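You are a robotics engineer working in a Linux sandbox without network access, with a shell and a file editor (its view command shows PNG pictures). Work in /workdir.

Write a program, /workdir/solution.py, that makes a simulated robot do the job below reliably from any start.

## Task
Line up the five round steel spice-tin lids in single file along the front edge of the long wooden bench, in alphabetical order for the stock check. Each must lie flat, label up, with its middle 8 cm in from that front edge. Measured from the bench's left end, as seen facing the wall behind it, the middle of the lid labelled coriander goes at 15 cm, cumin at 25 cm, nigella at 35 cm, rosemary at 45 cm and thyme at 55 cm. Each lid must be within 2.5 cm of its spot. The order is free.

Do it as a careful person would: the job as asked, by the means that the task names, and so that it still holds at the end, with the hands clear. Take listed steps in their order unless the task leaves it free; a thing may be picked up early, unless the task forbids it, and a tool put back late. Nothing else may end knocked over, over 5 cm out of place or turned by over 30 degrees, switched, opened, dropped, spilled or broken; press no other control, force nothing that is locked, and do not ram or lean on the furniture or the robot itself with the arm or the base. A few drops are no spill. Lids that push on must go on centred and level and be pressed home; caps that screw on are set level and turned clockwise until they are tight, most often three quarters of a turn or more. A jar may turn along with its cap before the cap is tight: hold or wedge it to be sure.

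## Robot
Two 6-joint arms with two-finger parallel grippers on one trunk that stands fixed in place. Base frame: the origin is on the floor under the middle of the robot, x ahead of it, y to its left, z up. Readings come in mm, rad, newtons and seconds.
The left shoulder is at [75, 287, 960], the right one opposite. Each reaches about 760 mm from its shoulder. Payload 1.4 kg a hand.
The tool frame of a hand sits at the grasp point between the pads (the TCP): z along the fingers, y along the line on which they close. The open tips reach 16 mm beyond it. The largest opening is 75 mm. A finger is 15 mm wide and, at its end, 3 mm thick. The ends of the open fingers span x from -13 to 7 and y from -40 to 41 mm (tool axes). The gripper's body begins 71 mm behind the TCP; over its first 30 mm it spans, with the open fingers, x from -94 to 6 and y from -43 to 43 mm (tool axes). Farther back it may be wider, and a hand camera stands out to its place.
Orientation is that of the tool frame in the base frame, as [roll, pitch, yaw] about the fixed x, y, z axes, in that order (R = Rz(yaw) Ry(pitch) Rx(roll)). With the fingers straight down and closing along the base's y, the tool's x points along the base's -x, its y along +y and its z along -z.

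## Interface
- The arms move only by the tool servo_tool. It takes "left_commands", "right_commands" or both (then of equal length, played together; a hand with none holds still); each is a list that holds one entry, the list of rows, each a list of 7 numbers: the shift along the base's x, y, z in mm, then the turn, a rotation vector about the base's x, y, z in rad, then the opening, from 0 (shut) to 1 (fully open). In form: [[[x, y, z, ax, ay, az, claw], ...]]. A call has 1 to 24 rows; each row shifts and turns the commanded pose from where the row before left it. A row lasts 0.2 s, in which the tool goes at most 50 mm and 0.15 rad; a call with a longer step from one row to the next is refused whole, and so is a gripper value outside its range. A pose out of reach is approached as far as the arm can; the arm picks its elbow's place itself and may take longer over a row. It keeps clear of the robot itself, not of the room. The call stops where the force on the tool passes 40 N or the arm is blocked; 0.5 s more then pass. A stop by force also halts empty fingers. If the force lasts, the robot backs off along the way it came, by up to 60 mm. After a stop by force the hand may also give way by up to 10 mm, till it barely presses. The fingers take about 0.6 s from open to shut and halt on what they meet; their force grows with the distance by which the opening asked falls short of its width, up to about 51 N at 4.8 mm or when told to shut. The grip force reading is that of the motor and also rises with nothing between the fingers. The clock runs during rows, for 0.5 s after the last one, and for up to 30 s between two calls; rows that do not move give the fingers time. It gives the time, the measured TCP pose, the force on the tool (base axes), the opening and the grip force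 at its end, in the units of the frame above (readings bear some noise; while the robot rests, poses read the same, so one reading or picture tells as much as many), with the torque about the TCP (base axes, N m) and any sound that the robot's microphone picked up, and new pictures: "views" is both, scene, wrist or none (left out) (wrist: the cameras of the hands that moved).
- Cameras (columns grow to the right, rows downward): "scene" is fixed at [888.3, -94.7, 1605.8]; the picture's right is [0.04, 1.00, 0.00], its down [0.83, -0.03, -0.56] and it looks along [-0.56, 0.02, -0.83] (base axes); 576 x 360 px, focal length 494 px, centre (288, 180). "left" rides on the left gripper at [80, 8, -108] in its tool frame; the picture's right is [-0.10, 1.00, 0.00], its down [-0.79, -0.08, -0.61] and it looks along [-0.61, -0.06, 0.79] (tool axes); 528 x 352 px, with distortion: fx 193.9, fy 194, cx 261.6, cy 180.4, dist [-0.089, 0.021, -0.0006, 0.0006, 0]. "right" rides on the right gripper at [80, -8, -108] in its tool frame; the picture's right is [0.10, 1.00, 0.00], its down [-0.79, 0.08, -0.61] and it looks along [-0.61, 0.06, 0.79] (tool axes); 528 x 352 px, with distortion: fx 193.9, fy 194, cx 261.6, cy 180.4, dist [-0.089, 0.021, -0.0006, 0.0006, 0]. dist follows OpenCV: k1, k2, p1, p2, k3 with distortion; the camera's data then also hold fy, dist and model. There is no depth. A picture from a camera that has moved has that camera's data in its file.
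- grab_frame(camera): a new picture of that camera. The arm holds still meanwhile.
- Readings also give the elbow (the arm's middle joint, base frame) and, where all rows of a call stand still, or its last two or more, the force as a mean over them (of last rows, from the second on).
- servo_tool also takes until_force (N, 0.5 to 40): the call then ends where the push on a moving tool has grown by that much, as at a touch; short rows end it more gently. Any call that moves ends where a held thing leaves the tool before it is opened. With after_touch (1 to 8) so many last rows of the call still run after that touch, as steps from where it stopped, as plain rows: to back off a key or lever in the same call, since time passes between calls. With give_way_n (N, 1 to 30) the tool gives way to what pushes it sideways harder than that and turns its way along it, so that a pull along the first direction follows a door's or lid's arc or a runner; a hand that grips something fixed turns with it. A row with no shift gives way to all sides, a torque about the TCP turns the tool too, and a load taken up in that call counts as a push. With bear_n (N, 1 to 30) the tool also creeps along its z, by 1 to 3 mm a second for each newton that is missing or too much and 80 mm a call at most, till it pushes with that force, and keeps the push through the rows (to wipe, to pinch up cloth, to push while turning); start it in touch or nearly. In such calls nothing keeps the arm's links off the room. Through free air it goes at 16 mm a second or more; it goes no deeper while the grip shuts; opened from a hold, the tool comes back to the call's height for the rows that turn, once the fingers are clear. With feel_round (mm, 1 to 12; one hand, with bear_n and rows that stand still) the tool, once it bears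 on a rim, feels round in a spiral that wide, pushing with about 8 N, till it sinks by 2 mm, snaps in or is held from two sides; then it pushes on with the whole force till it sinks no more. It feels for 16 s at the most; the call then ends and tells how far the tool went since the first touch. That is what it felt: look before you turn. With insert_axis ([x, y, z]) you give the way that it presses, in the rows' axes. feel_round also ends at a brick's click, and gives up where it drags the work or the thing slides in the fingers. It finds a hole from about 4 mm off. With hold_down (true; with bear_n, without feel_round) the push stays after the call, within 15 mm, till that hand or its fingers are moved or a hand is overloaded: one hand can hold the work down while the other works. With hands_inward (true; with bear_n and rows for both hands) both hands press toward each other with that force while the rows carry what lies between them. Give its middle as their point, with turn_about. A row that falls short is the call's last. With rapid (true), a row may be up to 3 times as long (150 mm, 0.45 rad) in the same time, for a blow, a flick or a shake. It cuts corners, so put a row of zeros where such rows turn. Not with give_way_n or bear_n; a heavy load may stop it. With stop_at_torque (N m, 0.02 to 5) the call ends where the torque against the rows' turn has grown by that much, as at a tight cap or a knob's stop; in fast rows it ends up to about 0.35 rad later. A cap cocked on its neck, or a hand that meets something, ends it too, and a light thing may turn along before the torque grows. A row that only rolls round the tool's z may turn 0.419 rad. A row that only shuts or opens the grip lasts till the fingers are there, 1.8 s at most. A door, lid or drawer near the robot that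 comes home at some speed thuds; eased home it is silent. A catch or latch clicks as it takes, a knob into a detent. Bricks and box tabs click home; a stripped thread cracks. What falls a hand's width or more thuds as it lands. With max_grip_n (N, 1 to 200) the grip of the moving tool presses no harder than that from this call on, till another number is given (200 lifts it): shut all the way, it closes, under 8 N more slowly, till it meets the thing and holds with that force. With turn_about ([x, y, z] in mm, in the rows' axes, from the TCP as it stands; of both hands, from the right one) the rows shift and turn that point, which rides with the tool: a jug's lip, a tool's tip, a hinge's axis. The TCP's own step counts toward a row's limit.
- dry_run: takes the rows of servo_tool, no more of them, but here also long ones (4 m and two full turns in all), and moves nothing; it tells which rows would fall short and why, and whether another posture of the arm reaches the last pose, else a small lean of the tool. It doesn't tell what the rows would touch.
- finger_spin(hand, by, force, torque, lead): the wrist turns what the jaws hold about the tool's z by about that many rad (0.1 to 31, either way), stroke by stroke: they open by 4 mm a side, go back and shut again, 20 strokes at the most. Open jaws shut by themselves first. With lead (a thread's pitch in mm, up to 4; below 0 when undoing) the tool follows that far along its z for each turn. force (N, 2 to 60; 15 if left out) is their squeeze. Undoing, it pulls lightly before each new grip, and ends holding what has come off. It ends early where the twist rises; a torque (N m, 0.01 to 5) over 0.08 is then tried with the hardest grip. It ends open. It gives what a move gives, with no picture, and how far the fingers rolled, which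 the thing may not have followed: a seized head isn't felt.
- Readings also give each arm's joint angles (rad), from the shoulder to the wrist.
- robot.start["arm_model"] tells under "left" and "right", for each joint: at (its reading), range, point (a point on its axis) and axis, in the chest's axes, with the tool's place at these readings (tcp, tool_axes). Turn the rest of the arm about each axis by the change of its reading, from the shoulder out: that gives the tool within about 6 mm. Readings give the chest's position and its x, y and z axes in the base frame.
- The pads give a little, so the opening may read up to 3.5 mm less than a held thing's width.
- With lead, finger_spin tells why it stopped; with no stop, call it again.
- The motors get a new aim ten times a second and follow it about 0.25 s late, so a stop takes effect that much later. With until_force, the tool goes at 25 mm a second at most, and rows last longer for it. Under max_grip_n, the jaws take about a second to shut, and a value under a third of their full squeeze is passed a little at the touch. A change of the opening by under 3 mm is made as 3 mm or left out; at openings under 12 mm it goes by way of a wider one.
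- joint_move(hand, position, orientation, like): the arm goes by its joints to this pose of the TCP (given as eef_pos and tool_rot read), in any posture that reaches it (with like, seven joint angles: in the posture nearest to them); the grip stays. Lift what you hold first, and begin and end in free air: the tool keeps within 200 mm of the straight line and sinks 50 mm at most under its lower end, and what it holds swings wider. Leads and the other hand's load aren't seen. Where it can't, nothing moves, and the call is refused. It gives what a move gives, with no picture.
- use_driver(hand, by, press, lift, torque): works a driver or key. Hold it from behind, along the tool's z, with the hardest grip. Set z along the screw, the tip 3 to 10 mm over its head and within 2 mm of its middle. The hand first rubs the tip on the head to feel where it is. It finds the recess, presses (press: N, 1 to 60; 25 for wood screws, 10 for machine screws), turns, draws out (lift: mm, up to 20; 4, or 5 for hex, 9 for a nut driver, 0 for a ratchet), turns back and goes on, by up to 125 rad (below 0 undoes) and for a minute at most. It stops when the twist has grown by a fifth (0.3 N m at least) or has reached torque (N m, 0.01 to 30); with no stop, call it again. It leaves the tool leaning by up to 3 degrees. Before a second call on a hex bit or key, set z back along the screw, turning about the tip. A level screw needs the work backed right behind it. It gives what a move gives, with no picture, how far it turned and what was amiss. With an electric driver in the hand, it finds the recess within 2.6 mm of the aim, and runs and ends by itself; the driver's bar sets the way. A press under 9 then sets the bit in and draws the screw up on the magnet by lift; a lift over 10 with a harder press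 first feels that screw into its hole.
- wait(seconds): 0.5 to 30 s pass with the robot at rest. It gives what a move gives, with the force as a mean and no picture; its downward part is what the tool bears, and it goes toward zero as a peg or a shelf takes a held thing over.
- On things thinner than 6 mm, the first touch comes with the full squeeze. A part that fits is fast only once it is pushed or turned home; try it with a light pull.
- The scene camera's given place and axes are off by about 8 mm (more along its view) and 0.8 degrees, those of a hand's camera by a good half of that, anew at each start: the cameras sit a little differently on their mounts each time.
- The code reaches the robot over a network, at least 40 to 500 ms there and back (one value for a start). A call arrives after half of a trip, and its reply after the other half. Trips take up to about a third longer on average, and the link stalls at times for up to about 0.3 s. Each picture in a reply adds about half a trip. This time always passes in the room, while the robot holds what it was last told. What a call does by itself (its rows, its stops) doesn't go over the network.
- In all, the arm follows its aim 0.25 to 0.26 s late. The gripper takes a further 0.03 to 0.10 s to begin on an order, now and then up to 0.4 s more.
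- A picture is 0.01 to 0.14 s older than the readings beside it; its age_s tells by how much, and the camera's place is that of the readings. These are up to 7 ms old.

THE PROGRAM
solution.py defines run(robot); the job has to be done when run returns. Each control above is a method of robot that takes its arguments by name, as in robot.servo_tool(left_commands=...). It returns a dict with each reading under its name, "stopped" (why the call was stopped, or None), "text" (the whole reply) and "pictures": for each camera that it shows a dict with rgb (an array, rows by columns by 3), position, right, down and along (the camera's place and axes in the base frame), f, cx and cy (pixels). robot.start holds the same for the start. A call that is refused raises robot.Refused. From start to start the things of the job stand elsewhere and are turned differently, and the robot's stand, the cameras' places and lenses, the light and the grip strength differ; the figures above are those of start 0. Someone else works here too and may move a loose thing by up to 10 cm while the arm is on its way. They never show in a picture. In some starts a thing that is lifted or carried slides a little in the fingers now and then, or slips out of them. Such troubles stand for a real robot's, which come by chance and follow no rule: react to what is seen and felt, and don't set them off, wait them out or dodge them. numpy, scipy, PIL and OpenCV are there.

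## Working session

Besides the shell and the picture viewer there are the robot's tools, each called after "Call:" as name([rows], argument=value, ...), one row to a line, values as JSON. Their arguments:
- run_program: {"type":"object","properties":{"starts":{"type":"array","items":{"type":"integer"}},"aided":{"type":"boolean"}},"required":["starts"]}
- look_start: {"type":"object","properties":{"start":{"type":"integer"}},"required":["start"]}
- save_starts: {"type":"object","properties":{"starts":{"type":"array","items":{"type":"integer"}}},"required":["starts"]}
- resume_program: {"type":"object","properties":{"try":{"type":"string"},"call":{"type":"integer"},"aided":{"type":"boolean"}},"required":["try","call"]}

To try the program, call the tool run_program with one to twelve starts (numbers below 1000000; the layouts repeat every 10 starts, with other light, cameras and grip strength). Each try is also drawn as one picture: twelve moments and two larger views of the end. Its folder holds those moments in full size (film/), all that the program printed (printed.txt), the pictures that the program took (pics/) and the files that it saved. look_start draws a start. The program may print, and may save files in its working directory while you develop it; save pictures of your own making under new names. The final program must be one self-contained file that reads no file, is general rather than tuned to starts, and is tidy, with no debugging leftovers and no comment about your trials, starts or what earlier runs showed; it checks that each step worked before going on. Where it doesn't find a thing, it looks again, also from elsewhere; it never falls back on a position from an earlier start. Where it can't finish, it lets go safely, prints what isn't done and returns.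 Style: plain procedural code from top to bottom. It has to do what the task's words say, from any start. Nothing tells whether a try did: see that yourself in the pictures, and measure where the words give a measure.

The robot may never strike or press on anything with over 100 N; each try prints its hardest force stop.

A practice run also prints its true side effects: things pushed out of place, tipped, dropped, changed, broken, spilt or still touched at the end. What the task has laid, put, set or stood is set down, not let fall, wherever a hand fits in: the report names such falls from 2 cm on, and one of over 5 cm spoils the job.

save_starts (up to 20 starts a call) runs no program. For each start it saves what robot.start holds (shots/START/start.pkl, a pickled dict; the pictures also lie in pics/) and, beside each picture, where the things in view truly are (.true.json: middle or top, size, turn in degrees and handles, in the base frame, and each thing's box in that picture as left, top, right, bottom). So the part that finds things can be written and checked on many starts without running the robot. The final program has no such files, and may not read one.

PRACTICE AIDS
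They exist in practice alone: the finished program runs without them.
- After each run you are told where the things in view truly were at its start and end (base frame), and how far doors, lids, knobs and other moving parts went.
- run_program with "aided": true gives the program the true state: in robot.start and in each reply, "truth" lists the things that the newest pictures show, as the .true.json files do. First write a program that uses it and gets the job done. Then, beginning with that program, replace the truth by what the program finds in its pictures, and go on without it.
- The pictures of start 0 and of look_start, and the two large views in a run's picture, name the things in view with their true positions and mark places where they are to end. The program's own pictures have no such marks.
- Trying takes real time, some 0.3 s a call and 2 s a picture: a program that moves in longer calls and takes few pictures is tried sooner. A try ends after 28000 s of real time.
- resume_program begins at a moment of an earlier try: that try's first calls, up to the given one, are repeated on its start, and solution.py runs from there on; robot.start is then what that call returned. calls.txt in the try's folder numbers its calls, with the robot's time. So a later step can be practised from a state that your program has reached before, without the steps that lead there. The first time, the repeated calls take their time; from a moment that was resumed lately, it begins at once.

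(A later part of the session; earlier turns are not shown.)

```bash
cd /workdir; ls; ls dev runs; cat dev/main.py
```

```text
dev
pics
runs
shots
solution.py
start0
dev:
D.pkl
TT.pkl
acc.pkl
build.py
common.py
debug_tail.py
edge1.py
edge2.py
kin.py
lab1.py
lib0.py
m0.png
m10.png
main.py
mont.py
mont2.py
o.png
o1.py
pnp.py
pnp.txt
read1.py
rows.pkl
scene1.py
sol.py
t.png
t1.py
t2.py
tile.py
tip1.py
tip2.py
vis.py
w.png

runs:
002_start3
003_start0
004_start1
004_start13
004_start14
004_start16
004_start18
004_start2
004_start3
004_start5
004_start7
004_start8
"""Line up five labelled tin lids along the front edge of the bench.

Lengths are in mm, angles in rad. All places are kept in one map: the bench top as the
scene camera sees it. Each hand picture is fitted to that map by the lids' rims, which
tells where the fingertips really are, whatever the motors read.
"""
import itertools

import cv2
import numpy as np
from scipy.ndimage import gaussian_filter1d
from scipy.optimize import least_squares

# The job: each lid's distance from the bench's left end, and the row's from the front edge.
SPOTS = {"coriander": 150.0, "cumin": 250.0, "nigella": 350.0, "rosemary": 450.0, "thyme": 550.0}
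NAMES = list(SPOTS)
INSET = 80.0
WELL_PLACED = 11.0
ACCEPTABLE = 18.0
MAX_ROUNDS = 30

LID_RADIUS = 33.0
LID_HEIGHT = 14.0
RIM_GLOW = 0.22  # pixels by which a bright rim looks too wide
SURE = 1.0  # lead that the best reading of the labels needs over any other

# The hand, in tool axes: the point between the fingertips' lowest corners, and the wrist.
TIP = np.array([7.0, 0.0, 16.0])
TIP_SPAN = 78.0
WRIST = np.array([-44.0, 0.0, -166.0])
WRIST_LINK = 74.0
SHOULDER_OFFSET = 20.0
ARM_LENGTH = 509.0
LEAST_TILT = np.radians(32)
MOST_TILT = np.radians(49)
GRIP_FORCE = 25.0
GRIP_HEIGHT = 2.5

# In a hand picture: one fingertip's outline in pixels, and the gripper's in half tip spans.
WEDGE = np.array([(1.7, 0), (4.2, 12), (3.6, 24), (-17, 24), (-9, 13), (-1.7, 0)])
GRIPPER = np.array([(0.8, 1.7), (0.85, 0.25), (0.95, -0.05), (1.08, -0.05), (1.45, 0.5), (2.8, 1.7), (2.6, 5)])

# The printed words, one character for each DOT mm, from blank paper to full ink.
DOT = 0.8
SHADES = " .:-=+*#%@"
#WORDS#
WORDS = np.array([[[SHADES.index(c) for c in row] for row in PRINTS[name]] for name in NAMES], np.float32)

AROUND = np.linspace(0, 2 * np.pi, 48, endpoint=False)
SPOKES = np.column_stack([np.cos(AROUND), np.sin(AROUND)])
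WAVES = np.column_stack([np.ones(len(AROUND)), SPOKES, np.cos(2 * AROUND), np.sin(2 * AROUND)])


# ---------------------------------------------------------------- geometry

def norm(vectors):
    return np.linalg.norm(vectors, axis=-1)


def turn(vector):
    return cv2.Rodrigues(np.asarray(vector, float))[0]


def turn_vector(matrix):
    return cv2.Rodrigues(matrix)[0].ravel()


def direction(angle):
    return np.array([np.cos(angle), np.sin(angle)])


def angle_of(vector):
    return np.arctan2(vector[1], vector[0])


def grid(*ranges):
    return np.stack(np.meshgrid(*ranges, indexing="ij"), -1)


def gap(points, others):
    """Least distance between two sets of places."""
    if len(others) == 0:
        return np.inf
    return norm(np.reshape(points, (-1, 1, 2)) - np.array(others)).min()


# ---------------------------------------------------------------- pictures

def make_view(picture):
    """A picture with its camera. 'pale' is low on wood and high on steel and paper, in any light."""
    u, _, vt = np.linalg.svd(np.column_stack([picture[key] for key in ("right", "down", "along")]))
    rgb = np.asarray(picture["rgb"], np.float32)
    logs = np.log(cv2.GaussianBlur(rgb, (0, 0), 0.6) + 4)
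    return {"pos": np.array(picture["position"], float), "axes": u @ vt,
            "focal": np.array([picture["f"], picture.get("fy", picture["f"])], float),
            "middle": np.array([picture["cx"], picture["cy"]], float),
            "dist": np.array(picture.get("dist", np.zeros(5)), float),
            "red": rgb[..., 0].copy(), "grey": rgb[..., :2].mean(-1), "pale": logs[..., 1] - logs[..., 0],
            "open": np.pad(np.ones(np.array(rgb.shape[:2]) - 4, np.uint8), 2), "lids": []}


def project(view, xy, z):
    xy = np.asarray(xy, float)
    d = (np.concatenate([xy, np.full(xy.shape[:-1] + (1,), z)], -1) - view["pos"]) @ view["axes"]
    x, y = (np.clip(d[..., i] / np.maximum(d[..., 2], 1e-3), -4, 4) for i in (0, 1))
    k1, k2, p1, p2, k3 = view["dist"]
    r2 = x * x + y * y
    gain = 1 + r2 * (k1 + r2 * (k2 + r2 * k3))
    bent = np.stack([x * gain + 2 * p1 * x * y + p2 * (r2 + 2 * x * x),
                     y * gain + 2 * p2 * x * y + p1 * (r2 + 2 * y * y)], -1)
    return np.where(d[..., 2:] > 1, np.clip(bent * view["focal"] + view["middle"], -999, 9999), -999.0)


def sight_lines(view, pixels):
    lens = np.eye(3)
    lens[[0, 1], [0, 1]], lens[:2, 2] = view["focal"], view["middle"]
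    flat = cv2.undistortPointsIter(np.asarray(pixels, float).reshape(-1, 1, 2), lens, view["dist"],
                                   None, None, (cv2.TERM_CRITERIA_COUNT, 20, 0)).reshape(-1, 2)
    return np.column_stack([flat, np.ones(len(flat))])


def sample(view, layer, xy, z):
    """A layer of the picture at a grid of places on the level z, and which of them are in sight."""
    pixels = project(view, xy, z).astype(np.float32)
    values = cv2.remap(view[layer], pixels, None, cv2.INTER_CUBIC, borderMode=cv2.BORDER_REPLICATE)
    return values, cv2.remap(view["open"], pixels, None, cv2.INTER_NEAREST) > 0


def magnification(view, xy, z):
    """The 2 x 2 matrix that takes mm on the level z, around this place, to pixels."""
    return (project(view, xy + np.eye(2), z) - project(view, xy, z)).T


def sharpness(view, xy, z):
    """Pixels to the mm around this place, in the worst direction."""
    return np.linalg.svd(magnification(view, xy, z), compute_uv=False)[1]


# ---------------------------------------------------------------- finding lids

def disc_scores(view, z):
    """How much each place in the arms' range looks like an even, pale disc of a lid's size."""
    points = grid(np.arange(200, 860, 3.0), np.arange(-850, 850, 3.0))
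    pale, seen = sample(view, "pale", points, z)
    seen = seen.astype(np.float32)
    apart = norm(grid(*[np.arange(-48, 49, 3.0)] * 2))

    def mean(image, mask):
        kernel = mask.astype(np.float32) / mask.sum()
        cover = cv2.filter2D(seen, -1, kernel)
        return cv2.filter2D(image * seen, -1, kernel) / np.maximum(cover, 1e-3), cover

    inside, cover = mean(pale, apart < 29)
    spread = np.sqrt(np.maximum(mean(pale ** 2, apart < 29)[0] - inside ** 2, 0))
    outside = mean(pale, (apart > 36) & (apart < 47))[0]
    return points, np.where(cover > 0.8, inside - outside - spread, 0)


def trace_rim(view, centre, z):
    """Follow the edge of a lid's top around a rough centre. None if there is no such outline."""
    radii = np.arange(20, 48, 0.25)
    spokes = np.arange(len(AROUND))
    shape = None
    for window in (4.0, 2.5, 1.5):
        stretch = magnification(view, centre, z)
        scale = abs(np.linalg.det(stretch)) / (norm(SPOKES[:, ::-1] * [-1, 1] @ stretch.T) + 1e-9)
        if scale.min() < 0.15:
            return None
        pale, seen = sample(view, "pale", centre + SPOKES[:, None] * radii[:, None], z)
        seen = cv2.erode(seen.astype(np.uint8), np.ones((1, 9))) > 0
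        pale = gaussian_filter1d(pale, 0.5, axis=0, mode="wrap")
        fall = -4 * gaussian_filter1d(pale, 2.0, axis=1, order=1, mode="nearest") * seen
        fall /= np.minimum(scale, 1.2)[:, None]
        if shape is None:
            tries = grid(np.arange(28, 39.0), *[np.arange(-8, 9.0)] * 2, *[np.arange(-3, 4, 1.5)] * 2).reshape(-1, 5)
            index = np.clip((tries @ WAVES.T - radii[0]) * 4, 0, len(radii) - 1).astype(int)
            votes = np.clip(gaussian_filter1d(fall, 3, axis=1), 0, 0.06)
            shape = tries[np.argmax(votes[spokes, index].sum(1))]
        off = (radii - (WAVES @ shape)[:, None]) * np.minimum(scale, 1)[:, None]
        best = np.argmax(fall * np.exp(-0.5 * (off / window) ** 2), axis=1)
        near = np.abs(radii - radii[best, None]) * scale[:, None] < 1.5
        weight = (np.maximum(fall - 0.5 * fall[spokes, best, None], 0) + 1e-9) * near
        found = weight @ radii / weight.sum(1)
        strong = fall[spokes, best] > 0.012
        for _ in range(5):
            trust = strong * scale ** 2 / (1 + ((found - WAVES @ shape) * scale / (0.3 * window)) ** 4)
            shape = np.linalg.solve(WAVES.T * trust @ WAVES + 1e-3 * np.eye(5), WAVES.T * trust @ found + 1e-3 * shape)
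        good = strong & (np.abs(found - WAVES @ shape) * scale < 0.8)
        edge = centre + SPOKES * found[:, None]
        centre = centre + shape[1:3]
        shape[1:3] = 0
    radius, oval, skew = shape[0] - RIM_GLOW / scale.mean(), shape[3], shape[4]
    if good.mean() < 0.55 or abs(radius - LID_RADIUS) > 6 or np.hypot(oval, skew) > 4.5:
        return None
    return {"xy": centre, "sharpness": scale.min(), "share": good.mean(), "scales": scale[good],
            "lines": sight_lines(view, project(view, edge[good], z)),
            "warp": np.array([[radius + oval, skew], [skew, radius - oval]]) / LID_RADIUS}


def read_label(view, lid, z):
    """How well each word matches the label, at the label's best turn."""
    span = np.arange(-38, 39) * DOT
    patch, _ = sample(view, "grey", lid["xy"] + grid(span, span)[..., ::-1] * [1, -1] @ lid["warp"], z)
    stretch = magnification(view, lid["xy"], z) * [DOT, -DOT]
    offsets = grid(*[np.arange(-7, 8)] * 2)[..., ::-1]
    words = np.pad(WORDS, ((0, 0), (3, 3), (1, 1)))
    size = np.array(words.shape[:0:-1]) + 8

    def matches(degrees):
        spin = turn([0, 0, np.radians(degrees)])[:2, :2]
        window = cv2.warpAffine(-patch, np.column_stack([spin, 38 - spin @ (size - 1) / 2]), tuple(size),
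                                flags=cv2.WARP_INVERSE_MAP | cv2.INTER_CUBIC, borderMode=cv2.BORDER_REPLICATE)
        blur = np.exp(-0.5 * (norm(offsets @ (stretch @ spin).T) / 0.7) ** 2).astype(np.float32)
        return [cv2.matchTemplate(window, cv2.filter2D(word, -1, blur), cv2.TM_CCOEFF_NORMED).max() for word in words]

    best = max(range(0, 360, 6), key=lambda degrees: max(matches(degrees)))
    return np.max([matches(best + fine + half) for fine in range(-4, 5, 2) for half in (0, 180)], axis=0)


def find_lids(view, top):
    z = top + LID_HEIGHT
    points, score = disc_scores(view, z)
    view["lids"] = []
    for _ in range(12):
        at = np.unravel_index(np.argmax(score), score.shape)
        if score[at] < 0.02:
            break
        score[norm(points - points[at]) < 45] = 0
        lid = trace_rim(view, points[at], z)
        if lid and gap(lid["xy"], [other["xy"] for other in view["lids"]]) > 40:
            lid["matches"] = read_label(view, lid, z)
            if lid["matches"].max() > 0.7:
                view["lids"].append(lid)


def is_bare(view, xy, top):
    """Whether the picture plainly shows bare wood where a lid at this place would be."""
    z = top + LID_HEIGHT
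    offsets = grid(*[np.arange(-120, 121, 4.0)] * 2)
    pale, seen = sample(view, "pale", xy + offsets, z)
    inside = norm(offsets) < 22
    if not seen[inside].all() or sharpness(view, xy, z) < 0.2 or not view["lids"]:
        return False
    steel = np.median([sample(view, "pale", lid["xy"] + SPOKES[None] * 27, z)[0] for lid in view["lids"]])
    return np.percentile(pale[inside], 70) < steel - 0.12


# ---------------------------------------------------------------- fitting cameras to the map

def rim_misses(view, lid, z):
    """Centre a true-sized circle on the lid's rim; gives the rim's misses in pixels."""
    rays = lid["lines"] @ view["axes"].T
    edge = view["pos"][:2] + rays[:, :2] * ((z - view["pos"][2]) / np.minimum(rays[:, 2:], -1e-3))
    centre = edge.mean(0)
    for _ in range(4):
        radii = norm(edge - centre)
        slopes = (edge - centre) * (lid["scales"] / radii)[:, None]
        misses = (radii - LID_RADIUS) * lid["scales"] - RIM_GLOW
        step = np.linalg.solve(slopes.T @ slopes + 1e-6 * np.eye(2), slopes.T @ misses)
        centre = centre + step
    lid["xy"] = centre
    return misses - slopes @ step


def fit_views(views, links, top, top_slack=0.0):
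    """Shift and turn the cameras, each within its slack, till lids look round and linked ones agree."""
    def misses(x):
        parts = [x]
        for view, change in zip(views, x[1:].reshape(-1, 6)):
            pos, axes, pivot, shift_slack, turn_slack = view["prior"]
            spin = turn(change[3:] * turn_slack)
            view["pos"], view["axes"] = pivot + spin @ (pos - pivot) + change[:3] * shift_slack, spin @ axes
            parts += [rim_misses(view, lid, top + x[0] * top_slack + LID_HEIGHT) / 0.6 for lid in view["lids"]]
        return np.concatenate(parts + [(a["xy"] - b["xy"]) / (0.6 + 0.3 / a["sharpness"]) for a, b in links])

    x = least_squares(misses, np.zeros(1 + 6 * len(views)), loss="soft_l1", f_scale=1.5, max_nfev=40).x
    misses(x)
    return top + x[0] * top_slack


def link_lids(seen, known, reach):
    """Pair lids with known ones: the largest set that one small shift and turn brings together."""
    pairs = [(a, b) for a in seen for b in known if norm(a["xy"] - b["xy"]) < reach]
    best = sorted(pairs, key=lambda pair: norm(pair[0]["xy"] - pair[1]["xy"]))[:1]
    for (a, b), (c, d) in itertools.combinations(pairs, 2):
        if a is not c and b is not d:
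            spin = turn([0, 0, angle_of(d["xy"] - b["xy"]) - angle_of(c["xy"] - a["xy"])])[:2, :2]
            agreed = [(e, f) for e, f in pairs
                      if norm(spin @ (e["xy"] - a["xy"]) + b["xy"] - f["xy"]) < 5 + 0.04 * norm(e["xy"] - a["xy"])]
            if spin[0, 0] > 0.97 and len(agreed) > len(best):
                best = agreed
    return best


def scene_view(world, picture):
    view = make_view(picture)
    view["pos"], view["axes"] = world["scene"]["pos"], world["scene"]["axes"]
    find_lids(view, world["top"])
    return view


def read_pose(world, hand):
    roll, pitch, yaw = world["reply"][hand["name"] + "_tool_rot"]
    axes = turn([0, 0, yaw]) @ turn([0, pitch, 0]) @ turn([roll, 0, 0])
    return np.array(world["reply"][hand["name"] + "_eef_pos"], float) + axes @ TIP, axes


def find_fingertips(hand, view, tip, axes):
    """Where the open fingertips' middle lies in the camera's axes, from all of this hand's pictures."""
    if "tip_windows" not in hand:
        ends = [tip + axes[:, 1] * side * TIP_SPAN / 2 for side in (-1, 1)]
        hand["tip_windows"] = np.round([project(view, end[:2], end[2]) for end in ends]).astype(int) - 26
        hand["tip_scores"] = np.zeros((2, 53, 53))
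    across = direction(angle_of(hand["tip_windows"][1] - hand["tip_windows"][0]))
    frame = np.array([across, [-across[1], across[0]]])
    pixels = []
    for side, (x, y), total in zip((1, -1), hand["tip_windows"], hand["tip_scores"]):
        wedge = np.zeros((28 * 8, 41 * 8), np.float32)
        cv2.fillPoly(wedge, [np.round((WEDGE * [side, 1] @ frame + [20.5, 8.5]) * 8 - 0.5).astype(np.int32)], 1)
< truncated lines 374-602 >
...S)), "weight": 0.0, "moves": 0, "xy": lid["xy"]}
            world["lids"].append(known)
        if lid["sharpness"] > 0.2:
            known["xy"] = lid["xy"]
        known["seen"] = world["looks"]
        if "hand" in view and lid["sharpness"] > 0.28 and lid["matches"].max() > 0.85:
            fit = -np.log(1.01 - np.clip(lid["matches"], 0, 1) ** 2)
            known["evidence"] += fit - fit.max()
    world["lids"] = [lid for lid in world["lids"]
                     if lid["seen"] == world["looks"] or not is_bare(view, lid["xy"], world["top"])]
    world["lids"] = sorted(world["lids"], key=lambda lid: -lid["seen"])[:len(NAMES)]


def name_lids(world):
    """Give each lid a different name, and note by how much that beats any other name for it."""
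    lids = world["lids"]
    ways = sorted(itertools.permutations(range(len(NAMES)), len(lids)),
                  key=lambda way: -sum(lid["evidence"][word] for lid, word in zip(lids, way)))
    for k, lid in enumerate(lids):
        rival = next(way for way in ways if way[k] != ways[0][k])
        lid["name"] = NAMES[ways[0][k]]
        lid["lead"] = sum(one["evidence"][a] - one["evidence"][b] for one, a, b in zip(lids, ways[0], rival))


def nearer_hand(world, xy):
    return min(world["hands"], key=lambda hand: norm(hand["base"][:2] - xy))


def look_from(world, hand, xy, height, heading, tilt):
    """A hand picture with the fingertips there, or as near to there as the arm gets."""
    while least_tilt(world, hand, xy, height, heading, tilt) is None:
        xy = xy - 20 * direction(bearing(hand, xy))
    go_out(world, hand, stance(world, xy, height, heading, least_tilt(world, hand, xy, height, heading, tilt)))
    return hand_view(world, hand)


def look_at(world, xy, slant=0.0):
    hand = nearer_hand(world, xy)
    heading = bearing(hand, xy) + slant
    note_lids(world, look_from(world, hand, xy - 30 * direction(heading), 75, heading, 0.25))


def survey(world):
    """Find and name all lids, with closer looks where the scene camera leaves doubt."""
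    for hand in world["hands"]:
        park(world, hand)
    note_lids(world, scene_view(world, world["robot"].grab_frame(camera="scene")["pictures"]["scene"]))
    for along, height in itertools.product((550, 750, 350, 150), (110, 160)):
        if len(world["lids"]) < len(NAMES):
            xy = on_bench(world, along, 110)
            note_lids(world, look_from(world, nearer_hand(world, xy), xy, height, angle_of(world["frame"][0]), 0.25))
    for slant in (0.0, 0.0, 0.0, 0.4, -0.4, 0.4, -0.4, 0.0):
        name_lids(world)
        doubtful = [lid for lid in world["lids"] if lid["lead"] < SURE]
        if doubtful:
            look_at(world, max(doubtful, key=lambda lid: lid["evidence"].min())["xy"], slant)
    name_lids(world)


# ---------------------------------------------------------------- taking bearings

def first_scene(world):
    """Find lids in the scene picture, and the bench's height from their size."""
    hand_height = min(read_pose(world, hand)[0][2] for hand in world["hands"])
    picture = world["reply"]["pictures"]["scene"]
    for drop in (150, 50, 280, 150, 400):
        view = make_view(picture)
        view["prior"] = (view["pos"], view["axes"], view["pos"], 8.0, 0.01)
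        find_lids(view, hand_height - drop)
        if len(view["lids"]) >= 2:
            world["top"] = fit_views([view], [], hand_height - drop, 100.0)
            find_lids(view, world["top"])
            return view
        picture = world["robot"].grab_frame(camera="scene")["pictures"]["scene"]
    return None


def take_bearings(world):
    """Set up the map: the bench's height, front edge and left end, and both hands' errors."""
    scene = world["scene"] = first_scene(world)
    if scene is None:
        return False
    world["lids"] = scene["lids"]
    places = np.array([lid["xy"] for lid in scene["lids"]])
    before = np.median(places[:, 0]) - 90
    views = []
    for hand, y in zip(world["hands"][::-1], (np.clip(places[:, 1].min() + 100, -400, -120),
                                             np.clip(places[:, 1].max() - 30, 120, 400))):
        views.append(look_from(world, hand, np.array([before, y]), 110, 0.0, 0.35))
    world["top"] = fit_views([scene] + views, views[0]["links"] + views[1]["links"], world["top"], 30.0)
    world["lids"] = []
    for view in views:
        learn_errors(view)
    for view in [scene] + views:
        find_lids(view, world["top"])
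        note_lids(world, view)
    return find_corner(world, scene, views[1])


def find_corner(world, scene, view):
    """Find the front edge, and look along the bench with the left hand till two pictures agree on its end."""
    left = world["hands"][0]
    places = np.array([lid["xy"] for lid in scene["lids"]])
    edge = front_edge(scene, world["top"], places[:, 0].max())
    for back in (150, 200, 100):
        if edge is None:
            xy = np.array([places[:, 0].min() - back, 150.0])
            edge = front_edge(look_from(world, left, xy, 120, -1.2, 0.15), world["top"], places[:, 0].max())
    if edge is None:
        return False
    origin, inward = edge
    frame = world["frame"] = np.array([inward, [-inward[1], inward[0]]])
    start = np.median((places - origin) @ frame[1])
    ends = [end for end in [left_end(scene, world["top"], origin, frame, start)] if end is not None]
    for shift in (0, 120, 240, 60, 180, None):
        end = left_end(view, world["top"], origin, frame, start)
        if end is not None and any(-8 < other - end < 25 for other in ends):
            world["corner"] = origin + end * frame[1]
            return True
        ends += [] if end is None else [end]
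        if shift is not None:
            aside = np.clip(ends[-1] - 220 + shift / 4 if ends else start + 150 + shift, 100, 600)
            view = look_from(world, left, origin + np.array([100, aside]) @ frame, 110, angle_of(inward), 0.25)
    return False


# ---------------------------------------------------------------- planning a move

def spot_of(world, lid):
    return on_bench(world, SPOTS[lid["name"]], INSET)


def miss_of(world, lid):
    return norm(lid["xy"] - spot_of(world, lid))


def best_grip(world, hand, xy, others, prefer=0.0):
    """(cost, heading, tilt) of the best way to have the fingers round a lid there, or None."""
    ways = []
    for slant in np.radians(np.arange(-60, 61, 10)):
        heading = bearing(hand, xy) + slant
        tilt = least_tilt(world, hand, xy, GRIP_HEIGHT, heading, LEAST_TILT)
        if tilt is not None:
            frame = np.array([direction(heading), direction(heading + np.pi / 2)])
            room = gap(xy + grid([-25.0, -10.0, 0.0, 12.0], [-43.0, 43.0]) @ frame, others) - LID_RADIUS
            cost = 20 * abs(slant - prefer) + 100 * (tilt - LEAST_TILT) + 6 * max(10 - room, 0)
            ways.append((cost, heading, tilt))
    return min(ways, default=None)


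def best_route(world, hand, start, end, others, tilt):
    """(cost, waypoints, height) of a way for the held lid: low and round the others, else over them."""
    routes = [(60.0, [end], 36.0)]
    vias = [on_bench(world, along, inset) for along in range(75, 800, 25) for inset in range(60, 200, 20)]
    for via in [(start + end) / 2] + vias:
        detour = norm(via - start) + norm(end - via) - norm(end - start)
        if detour < 150 and reaches(hand, stance(world, via, 20, bearing(hand, via), tilt)):
            room = gap(np.vstack([np.linspace(start, via, 30), np.linspace(via, end, 30)]), others)
            if room > 76:
                routes.append((0.1 * detour + max(88 - room, 0), [via, end], 19.0))
    return min(routes, key=lambda route: route[0])


def plan_carry(world, lid, end):
    """The best way for either hand to carry the lid to that place, or None."""
    others = [other["xy"] for other in world["lids"] if other is not lid]
    plans = []
    for hand in world["hands"]:
        pick = best_grip(world, hand, lid["xy"], others, (0.0, 0.0, 0.35, -0.35)[lid.get("fails", 0) % 4])
        put = best_grip(world, hand, end, others)
        if pick and put and gap(end, others) > 74:
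            tilt = max(pick[2], put[2])
            cost, route, height = best_route(world, hand, lid["xy"], end, others, tilt)
            plans.append({"cost": pick[0] + put[0] + cost + 0.01 * norm(lid["xy"] - hand["base"][:2]),
                          "lid": lid, "hand": hand, "tilt": tilt, "headings": (pick[1], put[1]),
                          "route": route, "height": height})
    return min(plans, key=lambda plan: plan["cost"], default=None)


def plan_move(world, waiting):
    """Take a lid to its spot; failing that, to a place on the row that frees a spot or suits the other hand."""
    plans = [plan for plan in (plan_carry(world, lid, spot_of(world, lid)) for lid in waiting) if plan]
    if not plans:
        for lid, along in itertools.product(waiting, range(100, 800, 50)):
            spare, spot = on_bench(world, along, INSET), spot_of(world, lid)
            wanted = [spot_of(world, other) for other in waiting if other is not lid]
            others = [other["xy"] for other in world["lids"] if other is not lid]
            onward = [max(a[0], b[0]) for a, b in ((best_grip(world, hand, spare, others), best_grip(world, hand, spot, []))
                                                   for hand in world["hands"]) if a and b]
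            helps = gap(spot, others) > 74 or gap(lid["xy"], wanted) <= 74 < gap(spare, wanted)
            plan = plan_carry(world, lid, spare) if onward and helps and gap(spare, others) > 85 else None
            if plan:
                plan["cost"] += min(onward)
                plans.append(plan)
    return min(plans, key=lambda plan: plan["cost"] + 30 * plan["lid"].get("fails", 0), default=None)


# ---------------------------------------------------------------- carrying a lid

def line_up(world, hand, lid, heading, tilt):
    """Come down before the lid by sight till the open fingers are in line with it."""
    ahead, sideways = direction(heading), direction(heading + np.pi / 2)
    planned = lid["xy"]
    if not go_out(world, hand, stance(world, planned - 42 * ahead, 62, heading, tilt)):
        return False
    for look in range(6):
        note_lids(world, hand_view(world, hand))
        if lid["seen"] != world["looks"] or norm(lid["xy"] - planned) > 15:
            return False
        if look > 0 and abs((tip_of(world, hand)[:2] - lid["xy"]) @ sideways) < 1.3 + 0.3 * look:
            return True
        hover = stance(world, lid["xy"] - 26 * ahead, 25, heading, tilt)
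        if not (move(world, hand, [hover], 12.0) and settle(world, hand, hover, (4, 0.8, 4), 5)):
            return False
    return False


def pick_up(world, hand, lid, heading, tilt):
    if not line_up(world, hand, lid, heading, tilt):
        return False
    grip = stance(world, lid["xy"] - 2 * direction(heading), GRIP_HEIGHT, heading, tilt)
    if not (move(world, hand, [grip], 7.0) and settle(world, hand, grip, (4, 2.5, 1.5), 3)):
        return False
    set_fingers(world, hand, 0.0)
    return holds_lid(world, hand)


def set_down(world, hand, pose):
    """Lower the held lid until it is at the pose's height or the bench stops it, and let go."""
    for _ in range(4):
        before = tip_of(world, hand)[2]
        if before < pose[0][2] + 1.5 or not move(world, hand, [pose], 6.0):
            break
        after = tip_of(world, hand)[2]
        if before - after < 1 and after < pose[0][2] + 8:
            break
    set_fingers(world, hand, 1.0)


def carry(world, plan):
    """Pick the lid up, take it along its route and set it down. False if a step didn't work."""
    lid, hand, tilt, height = plan["lid"], plan["hand"], plan["tilt"], plan["height"]
    first, last = plan["headings"]
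    if not pick_up(world, hand, lid, first, tilt):
        set_fingers(world, hand, 1.0)
        return False
    gripped = tip_of(world, hand)
    offset = (lid["xy"] - gripped[:2]) @ direction(first)
    lifted = stance(world, gripped[:2], height, first, tilt)
    route = [stance(world, xy - offset * direction(heading), height, heading, tilt)
             for xy, heading in zip(plan["route"], np.linspace(first, last, len(plan["route"]) + 1)[1:])]
    arrived = (move(world, hand, [lifted], 8.0) and settle(world, hand, lifted, (9, 9, 4), 2) and holds_lid(world, hand)
               and move(world, hand, route, 18.0) and settle(world, hand, route[-1], (3, 2, 9), 3))
    arrived = arrived and holds_lid(world, hand)
    tip, axes = route[-1] if arrived else (tip_of(world, hand), read_pose(world, hand)[1] @ hand["twist"])
    if holds_lid(world, hand):
        set_down(world, hand, (np.append(tip[:2], gripped[2] - 3), axes))
    else:
        set_fingers(world, hand, 1.0)
    lid["xy"] = tip_of(world, hand)[:2] + offset * direction(last)
    return arrived


# ---------------------------------------------------------------- the job

def misplaced(world):
    return [lid for lid in world["lids"] if miss_of(world, lid) > (WELL_PLACED if lid["moves"] < 3 else ACCEPTABLE)]


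def line_up_lids(world):
    """Move lids till the row is right. Gives what isn't done, or None."""
    if not take_bearings(world):
        return "the lids and the bench's corner were not found; nothing was moved"
    proofread = False
    for _ in range(MAX_ROUNDS):
        survey(world)
        waiting = [lid for lid in misplaced(world) if lid["lead"] > SURE / 4]
        if waiting:
            plan = plan_move(world, waiting)
            if plan is None:
                break
            done = carry(world, plan)
            plan["lid"]["moves"] += done
            plan["lid"]["fails"] = 0 if done else plan["lid"].get("fails", 0) + 1
        elif proofread:
            break
        else:
            for along in (200, 350, 500):
                look_at(world, on_bench(world, along, INSET))
            proofread = True
    else:
        survey(world)
    placed = [lid["name"] for lid in world["lids"] if miss_of(world, lid) < ACCEPTABLE and lid["lead"] > SURE / 4]
    missing = [name for name in NAMES if name not in placed]
    return "not at their spots: " + ", ".join(missing) if missing else None


def run(robot):
    chest = np.array(robot.start["chest position"], float)
    hands = [{"name": name, "base": chest + np.array(robot.start["arm_model"][name]["point"][0]) * [1, 1, 0],
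              "shift": np.zeros(3), "twist": np.eye(3), "known": False, "opening": 1.0, "parked": False}
             for name in ("left", "right")]
    world = {"robot": robot, "reply": robot.start, "hands": hands, "lids": [], "looks": 0}
    try:
        undone = line_up_lids(world)
    except robot.Refused as refusal:
        undone = f"the robot refused a call ({refusal})"
    if "top" in world:
        for hand in hands:
            park(world, hand)
    print("Not done: " + undone if undone else "Done: all five lids lie at their spots.")
```

```bash
cd /workdir; cat dev/build.py dev/debug_tail.py dev/common.py dev/scene1.py dev/tile.py
```

```text
import sys,pickle,cv2,numpy as np
T=pickle.load(open('/workdir/dev/TT.pkl','rb'));S=" .:-=+*#%@";L=['PRINTS = {']
for n in sorted(T):
    im=cv2.GaussianBlur(T[n].astype(np.float32),(0,0),.8)
    u=(np.arange(48)-23.5)*3.2+103.5;v=(np.arange(17)-8)*3.2+103.5
    w=1-cv2.remap(im,*[a.astype(np.float32) for a in np.meshgrid(u,v)],cv2.INTER_LINEAR)
    w=np.clip(np.round((w-.015)/(w.max()-.015)*9),0,9).astype(int)
    L.append(f'    "{n}": [');L+=['        "'+''.join(S[c] for c in r)+'",' for r in w];L.append('    ],')
L.append('}')
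src=open('/workdir/dev/main.py').read().replace('#WORDS#','\n'.join(L))
open('/workdir/dev/sol.py','w').write(src)
open('/workdir/solution.py','w').write(src+(open('/workdir/dev/debug_tail.py').read() if 'debug' in sys.argv else ''))


import pickle as _pk, time as _time
np.set_printoptions(precision=1, suppress=True, linewidth=200)
_log = open("debug.txt", "w"); _views = []; _W = {}
def _p(*a): print(*a, file=_log, flush=True)
def _wrap(name, after):
    f = globals()[name]
    def g(*a, **k):
        r = f(*a, **k); after(r, *a, **k); return r
    globals()[name] = g
def _t(w): return "%5.1f" % w["reply"]["time"]
def _a_move(r, w, h, poses, *a):
    n = h["name"]; p = poses[-1]; s = p[1][:, 1]; F = np.array([np.cross(s, [0, 0, 1]), s, [0, 0, 1]])
    _p(_t(w), "   move", n[0], len(poses), p[0] - [0, 0, w["top"]], "err", F @ (tip_of(w, h) - p[0]), "F", w["reply"][n + "_force"], "w", w["reply"][n + "_gripper_width"], w["reply"]["stopped"] or "")
def _a_fing(r, w, h, o): _p(_t(w), "   fingers", o, w["reply"][h["name"] + "_gripper_width"], w["reply"][h["name"] + "_grasp_force"], "tip", tip_of(w, h) - [0, 0, w["top"]], w["reply"]["stopped"] or "")
def _desc(v): return " ".join("%s(%.0f,%.0f|%.2f %.2f %.2f)" % (NAMES[np.argmax(l["matches"])][:3], *l["xy"], l["sharpness"], l["matches"].max(), np.sort(l["matches"])[-2]) for l in v["lids"])
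def _a_hv(v, w, h):
    _p(_t(w), "  view", h["name"][0], "links", len(v["links"]), "shift", h["shift"], "twist", np.degrees(turn_vector(h["twist"])), "tipcam", v["hand"]["tip_in_camera"], _desc(v))
    _views.append({k: x for k, x in v.items() if k in ("pos", "axes", "focal", "middle", "dist", "lids")} | {"top": w["top"], "grey": v["grey"].astype(np.float16), "t": w["reply"]["time"]})
def _a_sv(v, w, p): _p(_t(w), "  scene", _desc(v))
def _a_survey(r, w): _p(_t(w), "SURVEY", " ".join("%s(%.0f,%.0f miss %.0f lead %.1f)" % (l["name"][:3], *l["xy"], miss_of(w, l), l["lead"]) for l in w["lids"]))
def _a_plan(p, w, waiting): _p(_t(w), "PLAN", p and (p["lid"]["name"], p["hand"]["name"], round(p["cost"]), np.degrees([p["tilt"], *p["headings"]]), np.array(p["route"]).ravel(), p["height"]))
def _a_carry(r, w, p): _p(_t(w), "CARRY", p["lid"]["name"], r)
def _a_bear(r, w): _p(_t(w), "BEARINGS", r, "top", w.get("top"), "corner", w.get("corner"), "angle", np.degrees(angle_of(w["frame"][0])))
for _n, _f in dict(move=_a_move, set_fingers=_a_fing, hand_view=_a_hv, scene_view=_a_sv, survey=_a_survey, plan_move=_a_plan, carry=_a_carry, take_bearings=_a_bear,
                   left_end=lambda r, *a: _p("  left_end", r), first_scene=lambda v, w: _p("first", w.get("top"), v and _desc(v))).items(): _wrap(_n, _f)
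_run = run
def run(robot):
    try: _run(robot)
    finally: _pk.dump(_views, open("views.pkl", "wb"))
import pickle,json,numpy as np,cv2
def load(i):
    return pickle.load(open(f'/workdir/shots/{i}/start.pkl','rb'))
def truth(i):
    th={}
    for c in ('scene','left','right'):
        t=json.load(open(f'/workdir/shots/{i}/pics/000_{c}.true.json'))
        for x in t['things']:
            if 'lid' in x['name']: th[x['name'].split()[0]]=np.array(x['centre'])
    return th
def proj(p,P):
    d=np.asarray(P,float)-p['position']
    x=d@p['right'];y=d@p['down'];z=d@p['along']
    x=x/z;y=y/z
    if 'dist' in p:
        k1,k2,p1,p2,k3=p['dist'];r2=x*x+y*y;g=1+k1*r2+k2*r2*r2+k3*r2**3
        x,y=x*g+2*p1*x*y+p2*(r2+2*x*x),y*g+p1*(r2+2*y*y)+2*p2*x*y
    return np.stack([p['f']*x+p['cx'],p.get('fy',p['f'])*y+p['cy']],-1)
def ortho(p,z,x0,x1,y0,y1,s):
    xs=np.arange(x1,x0,-s);ys=np.arange(y1,y0,-s)
    X,Y=np.meshgrid(xs,ys,indexing='ij')
    uv=proj(p,np.stack([X,Y,np.full_like(X,z)],-1)).astype(np.float32)
    return cv2.remap(p['rgb'],uv[...,0],uv[...,1],cv2.INTER_CUBIC)
import glob
def runlog(d): return pickle.load(open(d+'/log.pkl','rb'))
def save(name,ims,cols,sc=1):
    ims=[np.dstack([i]*3) if i.ndim==2 else i for i in ims]
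    ims=[cv2.resize(np.clip(i,0,255).astype(np.uint8),None,fx=sc,fy=sc,interpolation=cv2.INTER_CUBIC if sc>1 else cv2.INTER_AREA) for i in ims]
    H=max(i.shape[0] for i in ims);W=max(i.shape[1] for i in ims)
    ims=[cv2.copyMakeBorder(i,0,H-i.shape[0],0,W-i.shape[1],0) for i in ims]
    while len(ims)%cols: ims.append(np.zeros_like(ims[0]))
    cv2.imwrite('/workdir/dev/'+name+'.png',np.vstack([np.hstack(ims[r:r+cols]) for r in range(0,len(ims),cols)])[:,:,::-1])
import sys; sys.path.insert(0,'/workdir/dev')
from common import load,truth,json
from sol import *
np.set_printoptions(precision=1,suppress=True,linewidth=200)
def bench(s):
    t=json.load(open(f'/workdir/shots/{s%10}/pics/000_scene.true.json'))
    b=[x for x in t['things'] if x['name']=='long bench'][0]['top'];return b[0]-130,b[1]+830
if __name__=='__main__':
  for s in range(int(sys.argv[1]),int(sys.argv[2])):
    st=load(s);T=truth(s%10);w={'reply':st,'hands':[{'name':'left'},{'name':'right'}]}
    v=first_scene(w);P=np.array([l['xy'] for l in v['lids']])
    names=[min(T,key=lambda n:norm(T[n][:2]-p)) for p in P];Q=np.array([T[n][:2] for n in names])
    o,inw=front_edge(v,w['top'],P[:,0].max());fr=np.array([inw,[-inw[1],inw[0]]]);e=left_end(v,w['top'],o,fr,np.median((P-o)@fr[1]))
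    x,y=bench(s);rel=(P-o)@fr.T-(Q-[x,0]);sc=np.sqrt(np.sum((P-P.mean(0))**2)/np.sum((Q-Q.mean(0))**2))
    print(s,len(P),'top %.0f scale %.3f'%(w['top'],sc),'inset err',rel[:,0].mean().round(1),'ang %.2f'%np.degrees(angle_of(inw)),'end err',None if e is None else round(e-y-rel[:,1].mean(),1),'read ok',sum(NAMES[np.argmax(l['matches'])]==n for l,n in zip(v['lids'],names)),'min ncc %.2f share %.2f'%(min(l['matches'].max() for l in v['lids']),min(l['share'] for l in v['lids'])))
import sys,cv2,numpy as np
out,cols,sc=sys.argv[1],int(sys.argv[2]),float(sys.argv[3])
ims=[]
for f in sys.argv[4:]:
    im=cv2.imread(f);im=cv2.resize(im,None,fx=sc,fy=sc,interpolation=cv2.INTER_CUBIC if sc>1 else cv2.INTER_AREA)
    cv2.putText(im,f.split('/')[-1],(4,14),0,.5,(0,255,255),1);ims.append(im)
H=max(i.shape[0] for i in ims);W=max(i.shape[1] for i in ims)
ims=[cv2.copyMakeBorder(i,0,H-i.shape[0],0,W-i.shape[1],0) for i in ims]
while len(ims)%cols: ims.append(np.zeros_like(ims[0]))
cv2.imwrite(out,np.vstack([np.hstack(ims[r:r+cols]) for r in range(0,len(ims),cols)]))
```

```bash
cd /workdir; sed -n 295,535p dev/main.py
```

```text
def scene_view(world, picture):
    view = make_view(picture)
    view["pos"], view["axes"] = world["scene"]["pos"], world["scene"]["axes"]
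    find_lids(view, world["top"])
    return view


def read_pose(world, hand):
    roll, pitch, yaw = world["reply"][hand["name"] + "_tool_rot"]
    axes = turn([0, 0, yaw]) @ turn([0, pitch, 0]) @ turn([roll, 0, 0])
    return np.array(world["reply"][hand["name"] + "_eef_pos"], float) + axes @ TIP, axes


def find_fingertips(hand, view, tip, axes):
    """Where the open fingertips' middle lies in the camera's axes, from all of this hand's pictures."""
    if "tip_windows" not in hand:
        ends = [tip + axes[:, 1] * side * TIP_SPAN / 2 for side in (-1, 1)]
        hand["tip_windows"] = np.round([project(view, end[:2], end[2]) for end in ends]).astype(int) - 26
        hand["tip_scores"] = np.zeros((2, 53, 53))
    across = direction(angle_of(hand["tip_windows"][1] - hand["tip_windows"][0]))
    frame = np.array([across, [-across[1], across[0]]])
    pixels = []
    for side, (x, y), total in zip((1, -1), hand["tip_windows"], hand["tip_scores"]):
        wedge = np.zeros((28 * 8, 41 * 8), np.float32)
        cv2.fillPoly(wedge, [np.round((WEDGE * [side, 1] @ frame + [20.5, 8.5]) * 8 - 0.5).astype(np.int32)], 1)
        wedge = cv2.GaussianBlur(cv2.resize(wedge, (41, 28), interpolation=cv2.INTER_AREA), (0, 0), 0.7)
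        band = cv2.dilate((np.abs(wedge - 0.5) < 0.4).astype(np.float32), np.ones((5, 5)))
        score = cv2.matchTemplate(np.log(view["red"][y - 8:y + 72, x - 20:x + 73] + 10), -wedge,
                                  cv2.TM_CCOEFF_NORMED, mask=band)
        total += np.clip(np.nan_to_num(score, posinf=0), 0, 1) ** 4
        row, column = np.array(np.unravel_index(np.argmax(total[1:-1, 1:-1]), (51, 51))) + 1
        fine = [0.5 * (a - c) / (a - 2 * b + c - 1e-9)
                for a, b, c in (total[row, column - 1:column + 2], total[row - 1:row + 2, column])]
        pixels.append([x + column + fine[0], y + row + fine[1]])
    first, second = np.array(pixels)
    outline = np.vstack([GRIPPER, GRIPPER[::-1] * [-1, 1]]) @ frame * norm(second - first) / 2 + (first + second) / 2
    cv2.fillPoly(view["open"], [np.round(outline).astype(np.int32)], 0)
    lines = sight_lines(view, pixels)
    depths = np.linalg.lstsq(lines.T * [-1, 1], view["axes"].T @ axes[:, 1] * TIP_SPAN, rcond=None)[0]
    return depths @ lines / 2


def hand_view(world, hand):
    """Take a hand picture, fit it to the map and learn from it how far the hand's readings are off."""
    picture = world["robot"].grab_frame(camera=hand["name"])["pictures"][hand["name"]]
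    view = make_view(picture)
    tip, axes = read_pose(world, hand)
    view["hand"] = {"hand": hand, "tip": tip, "axes": axes, "mount": axes.T @ view["axes"],
                    "tip_in_camera": find_fingertips(hand, view, tip, axes)}
    view["axes"] = axes @ hand["twist"] @ view["hand"]["mount"]
    view["pos"] = tip + hand["shift"] - view["axes"] @ view["hand"]["tip_in_camera"]
    slack = (4.0, 0.012) if hand["known"] else (12.0, 0.07)
    view["prior"] = (view["pos"], view["axes"], tip + hand["shift"], *slack)
    for reach in ((15,) if hand["known"] else (70, 15)):
        find_lids(view, world["top"])
        if not hand["known"]:
            fit_views([view], [], world["top"])
        view["links"] = link_lids(view["lids"], world["lids"], reach)
        fit_views([view], view["links"], world["top"])
    hand["known"] = hand["known"] or len(view["links"]) >= 2
    learn_errors(view)
    return view


def learn_errors(view):
    taken = view["hand"]
    taken["hand"]["shift"] = view["pos"] + view["axes"] @ taken["tip_in_camera"] - taken["tip"]
    taken["hand"]["twist"] = taken["axes"].T @ view["axes"] @ taken["mount"].T


# ---------------------------------------------------------------- finding the bench

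def front_edge(view, top, behind):
    """The front edge as (a point, the unit vector into the bench), sought before x = behind."""
    xs, ys = np.arange(150, behind, 2.0), np.arange(-600, 700, 4.0)
    pale, seen = sample(view, "pale", grid(xs, ys), top)
    red, _ = sample(view, "red", grid(xs, ys), top)
    seen = cv2.erode(seen.astype(np.uint8), np.ones((9, 1)))
    fall = -gaussian_filter1d(pale, 1.5, axis=0, order=1) * seen
    votes = np.clip(fall, 0, 0.03)
    slopes = np.arange(-0.5, 0.5, 0.005)
    table = [cv2.warpAffine(votes, np.array([[1, 0, 0], [2 * slope, 1, slope * ys[0] / 2]]), votes.shape[::-1],
                            flags=cv2.WARP_INVERSE_MAP | cv2.INTER_LINEAR).sum(1) for slope in slopes]
    i, j = np.unravel_index(np.argmax(table), np.shape(table))
    line = np.array([slopes[i], xs[j]])
    near = np.abs(xs[:, None] - np.polyval(line, ys)) < 7
    found = (fall * near).sum(0) > 0.05
    if found.sum() < 30:
        return None
    floor = np.median(pale[np.roll(near, -8, axis=0) & found])
    rise = np.maximum(gaussian_filter1d(red * (1 - np.exp(pale - floor)), 1.0, axis=0, order=1), 0) * near
    edge = xs @ rise ** 2 / ((rise ** 2).sum(0) + 1e-9)
    for allowed in (8, 4, 2.5):
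        use = found & (np.abs(edge - np.polyval(line, ys)) < allowed)
        if use.sum() < 25:
            return None
        line = np.polyfit(ys[use], edge[use], 1)
    return np.array([line[1], 0.0]), direction(-np.arctan(line[0]))


def left_end(view, top, origin, frame, start):
    """How far left of the origin the wood ends: the first sharp step across the grain after start."""
    lefts = np.arange(start, start + 1000, 1.5)
    points = origin + grid(np.arange(8, 240, 3.0), lefts) @ frame
    red, seen = sample(view, "red", points, top)
    pale, _ = sample(view, "pale", points, top)
    if not seen.any():
        return None
    after_wood = np.roll(gaussian_filter1d(pale, 2, axis=1), 8, axis=1) < np.percentile(pale[seen], 25) + 0.16
    usable = after_wood & (cv2.erode(seen.astype(np.uint8), np.ones((1, 13))) > 0)
    for lid in view["lids"]:
        usable &= norm(points - lid["xy"]) > LID_RADIUS + 12
    steps = [np.ma.median(np.ma.array(gaussian_filter1d(layer, 1.5, axis=1, order=1), mask=~usable), axis=0).filled(0)
             for layer in (np.log(np.maximum(red, 0) + 10), 2 * pale)]
    strength = np.hypot(*steps) * (usable.sum(0) >= 18)
    for k in range(8, len(lefts) - 4):
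        if strength[k] > 0.03 and strength[k] == strength[k - 4:k + 5].max():
            return lefts[k]
    return None


def on_bench(world, along, inset):
    """The place that far from the bench's left end and in from its front edge."""
    return world["corner"] + np.array([inset, -along]) @ world["frame"]


# ---------------------------------------------------------------- moving

def tool_axes(heading, tilt):
    """Fingers closing level, leaning forward from straight down by tilt, facing heading."""
    return turn([0, 0, heading]) @ turn([0, -tilt, 0]) @ np.diag([-1.0, 1.0, -1.0])


def stance(world, xy, height, heading, tilt):
    """A pose of the fingertips, at a height over the bench."""
    return np.append(xy, world["top"] + height), tool_axes(heading, tilt)


def motor_pose(hand, pose):
    """What the readings say when the hand really is in this pose."""
    return pose[0] - hand["shift"], pose[1] @ hand["twist"].T


def tip_of(world, hand):
    return read_pose(world, hand)[0] + hand["shift"]


def bearing(hand, xy):
    return angle_of(xy[:2] - hand["base"][:2])


def reaches(hand, pose):
    tip, axes = motor_pose(hand, pose)
    wrist = tip + axes @ (WRIST - TIP)
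    outward = direction(bearing(hand, wrist))
    link = np.array([axes[:2, 2] @ outward, axes[2, 2]])
    arm = np.array([norm((wrist - hand["base"])[:2]) - SHOULDER_OFFSET, wrist[2] - hand["base"][2]])
    return norm(arm - WRIST_LINK * link / norm(link)) < ARM_LENGTH


def least_tilt(world, hand, xy, height, heading, least):
    """The smallest tilt from least on with which the hand gets there, or None."""
    for tilt in np.arange(least, MOST_TILT, 0.01):
        if reaches(hand, stance(world, xy, height, heading, tilt)):
            return tilt
    return None


def send(world, hand, rows):
    for first in range(0, len(rows), 24):
        part = [[float(value) for value in row] + [hand["opening"]] for row in rows[first:first + 24]]
        world["reply"] = world["robot"].servo_tool(**{hand["name"] + "_commands": [part]}, max_grip_n=GRIP_FORCE)
        if world["reply"]["stopped"]:
            return False
    return True


def move(world, hand, poses, step=35.0):
    """Go through these poses, reckoned from where the hand is read to be. False if it was stopped."""
    tip, axes = read_pose(world, hand)
    rows = []
    for pose in poses:
        next_tip, next_axes = motor_pose(hand, pose)
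        shift = (next_tip - next_axes @ TIP) - (tip - axes @ TIP)
        spin = turn_vector(next_axes @ axes.T)
        count = int(max(norm(shift) / step, norm(spin) / 0.12)) + 1
        rows += [np.append(shift, spin) / count] * count
        tip, axes = next_tip, next_axes
    return send(world, hand, rows + [np.zeros(6)])


def settle(world, hand, pose, allowed, tries):
    """Work off the joints' friction till the tips are within allowed (ahead, sideways, up) of the pose."""
    sideways = pose[1][:, 1]
    frame = np.array([np.cross(sideways, [0, 0, 1]), sideways, [0, 0, 1]])
    for _ in range(tries):
        if np.all(np.abs(frame @ (tip_of(world, hand) - pose[0])) < allowed):
            break
        if not move(world, hand, [pose], 8.0):
            return False
    return True


def set_fingers(world, hand, opening):
    hand["opening"] = opening
    send(world, hand, [np.zeros(6)] * 3)


def holds_lid(world, hand):
    return 2 * LID_RADIUS - 12 < world["reply"][hand["name"] + "_gripper_width"] < 2 * LID_RADIUS + 5


def swing(world, hand, end, last_radius):
    """Poses that take the drawn-in hand round its own base, well over the bench, to a bearing."""
    start = bearing(hand, tip_of(world, hand))
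    count = int(abs(end - start) / 0.4) + 2
    return [stance(world, hand["base"][:2] + radius * direction(angle), 150, angle, (radius - 250) / 250)
            for angle, radius in zip(np.linspace(start, end, count), np.linspace(290, last_radius, count))]


def go_out(world, hand, pose):
    for other in world["hands"]:
        if other is not hand:
            park(world, other)
    way = swing(world, hand, bearing(hand, pose[0]), 320)[1:] if hand["parked"] else []
    hand["parked"] = False
    return move(world, hand, way + [pose])


def park(world, hand):
    """Draw the hand in and turn it aside, out of the scene camera's way and the other arm's."""
    for _ in range(3):
        if hand["parked"]:
            return
        tip, axes = read_pose(world, hand)
        tip, axes = tip + hand["shift"], axes @ hand["twist"]
        way = swing(world, hand, 0.8 * np.sign(hand["base"][1]), 250)
        if tip[2] < world["top"] + 50:
            back = -12 * np.append(direction(bearing(hand, tip)), 0)
            way = [(tip + back + [0, 0, 30], axes), (tip + 3 * back + [0, 0, 65], axes)] + way
        hand["parked"] = move(world, hand, way) and norm(tip_of(world, hand) - way[-1][0]) < 40
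```

```bash
cd /workdir; sed -i 's/if lid\["matches"\].max() > 0.7:/if lid["matches"].max() > (0.7 if "hand" in view else 0.55):/' dev/main.py; python3 dev/build.py debug; python3 dev/scene1.py 17 18
```

```text
17 5 top 834 scale 1.003 inset err 6.3 ang -0.60 end err -0.3 read ok 5 min ncc 0.68 share 1.00
```

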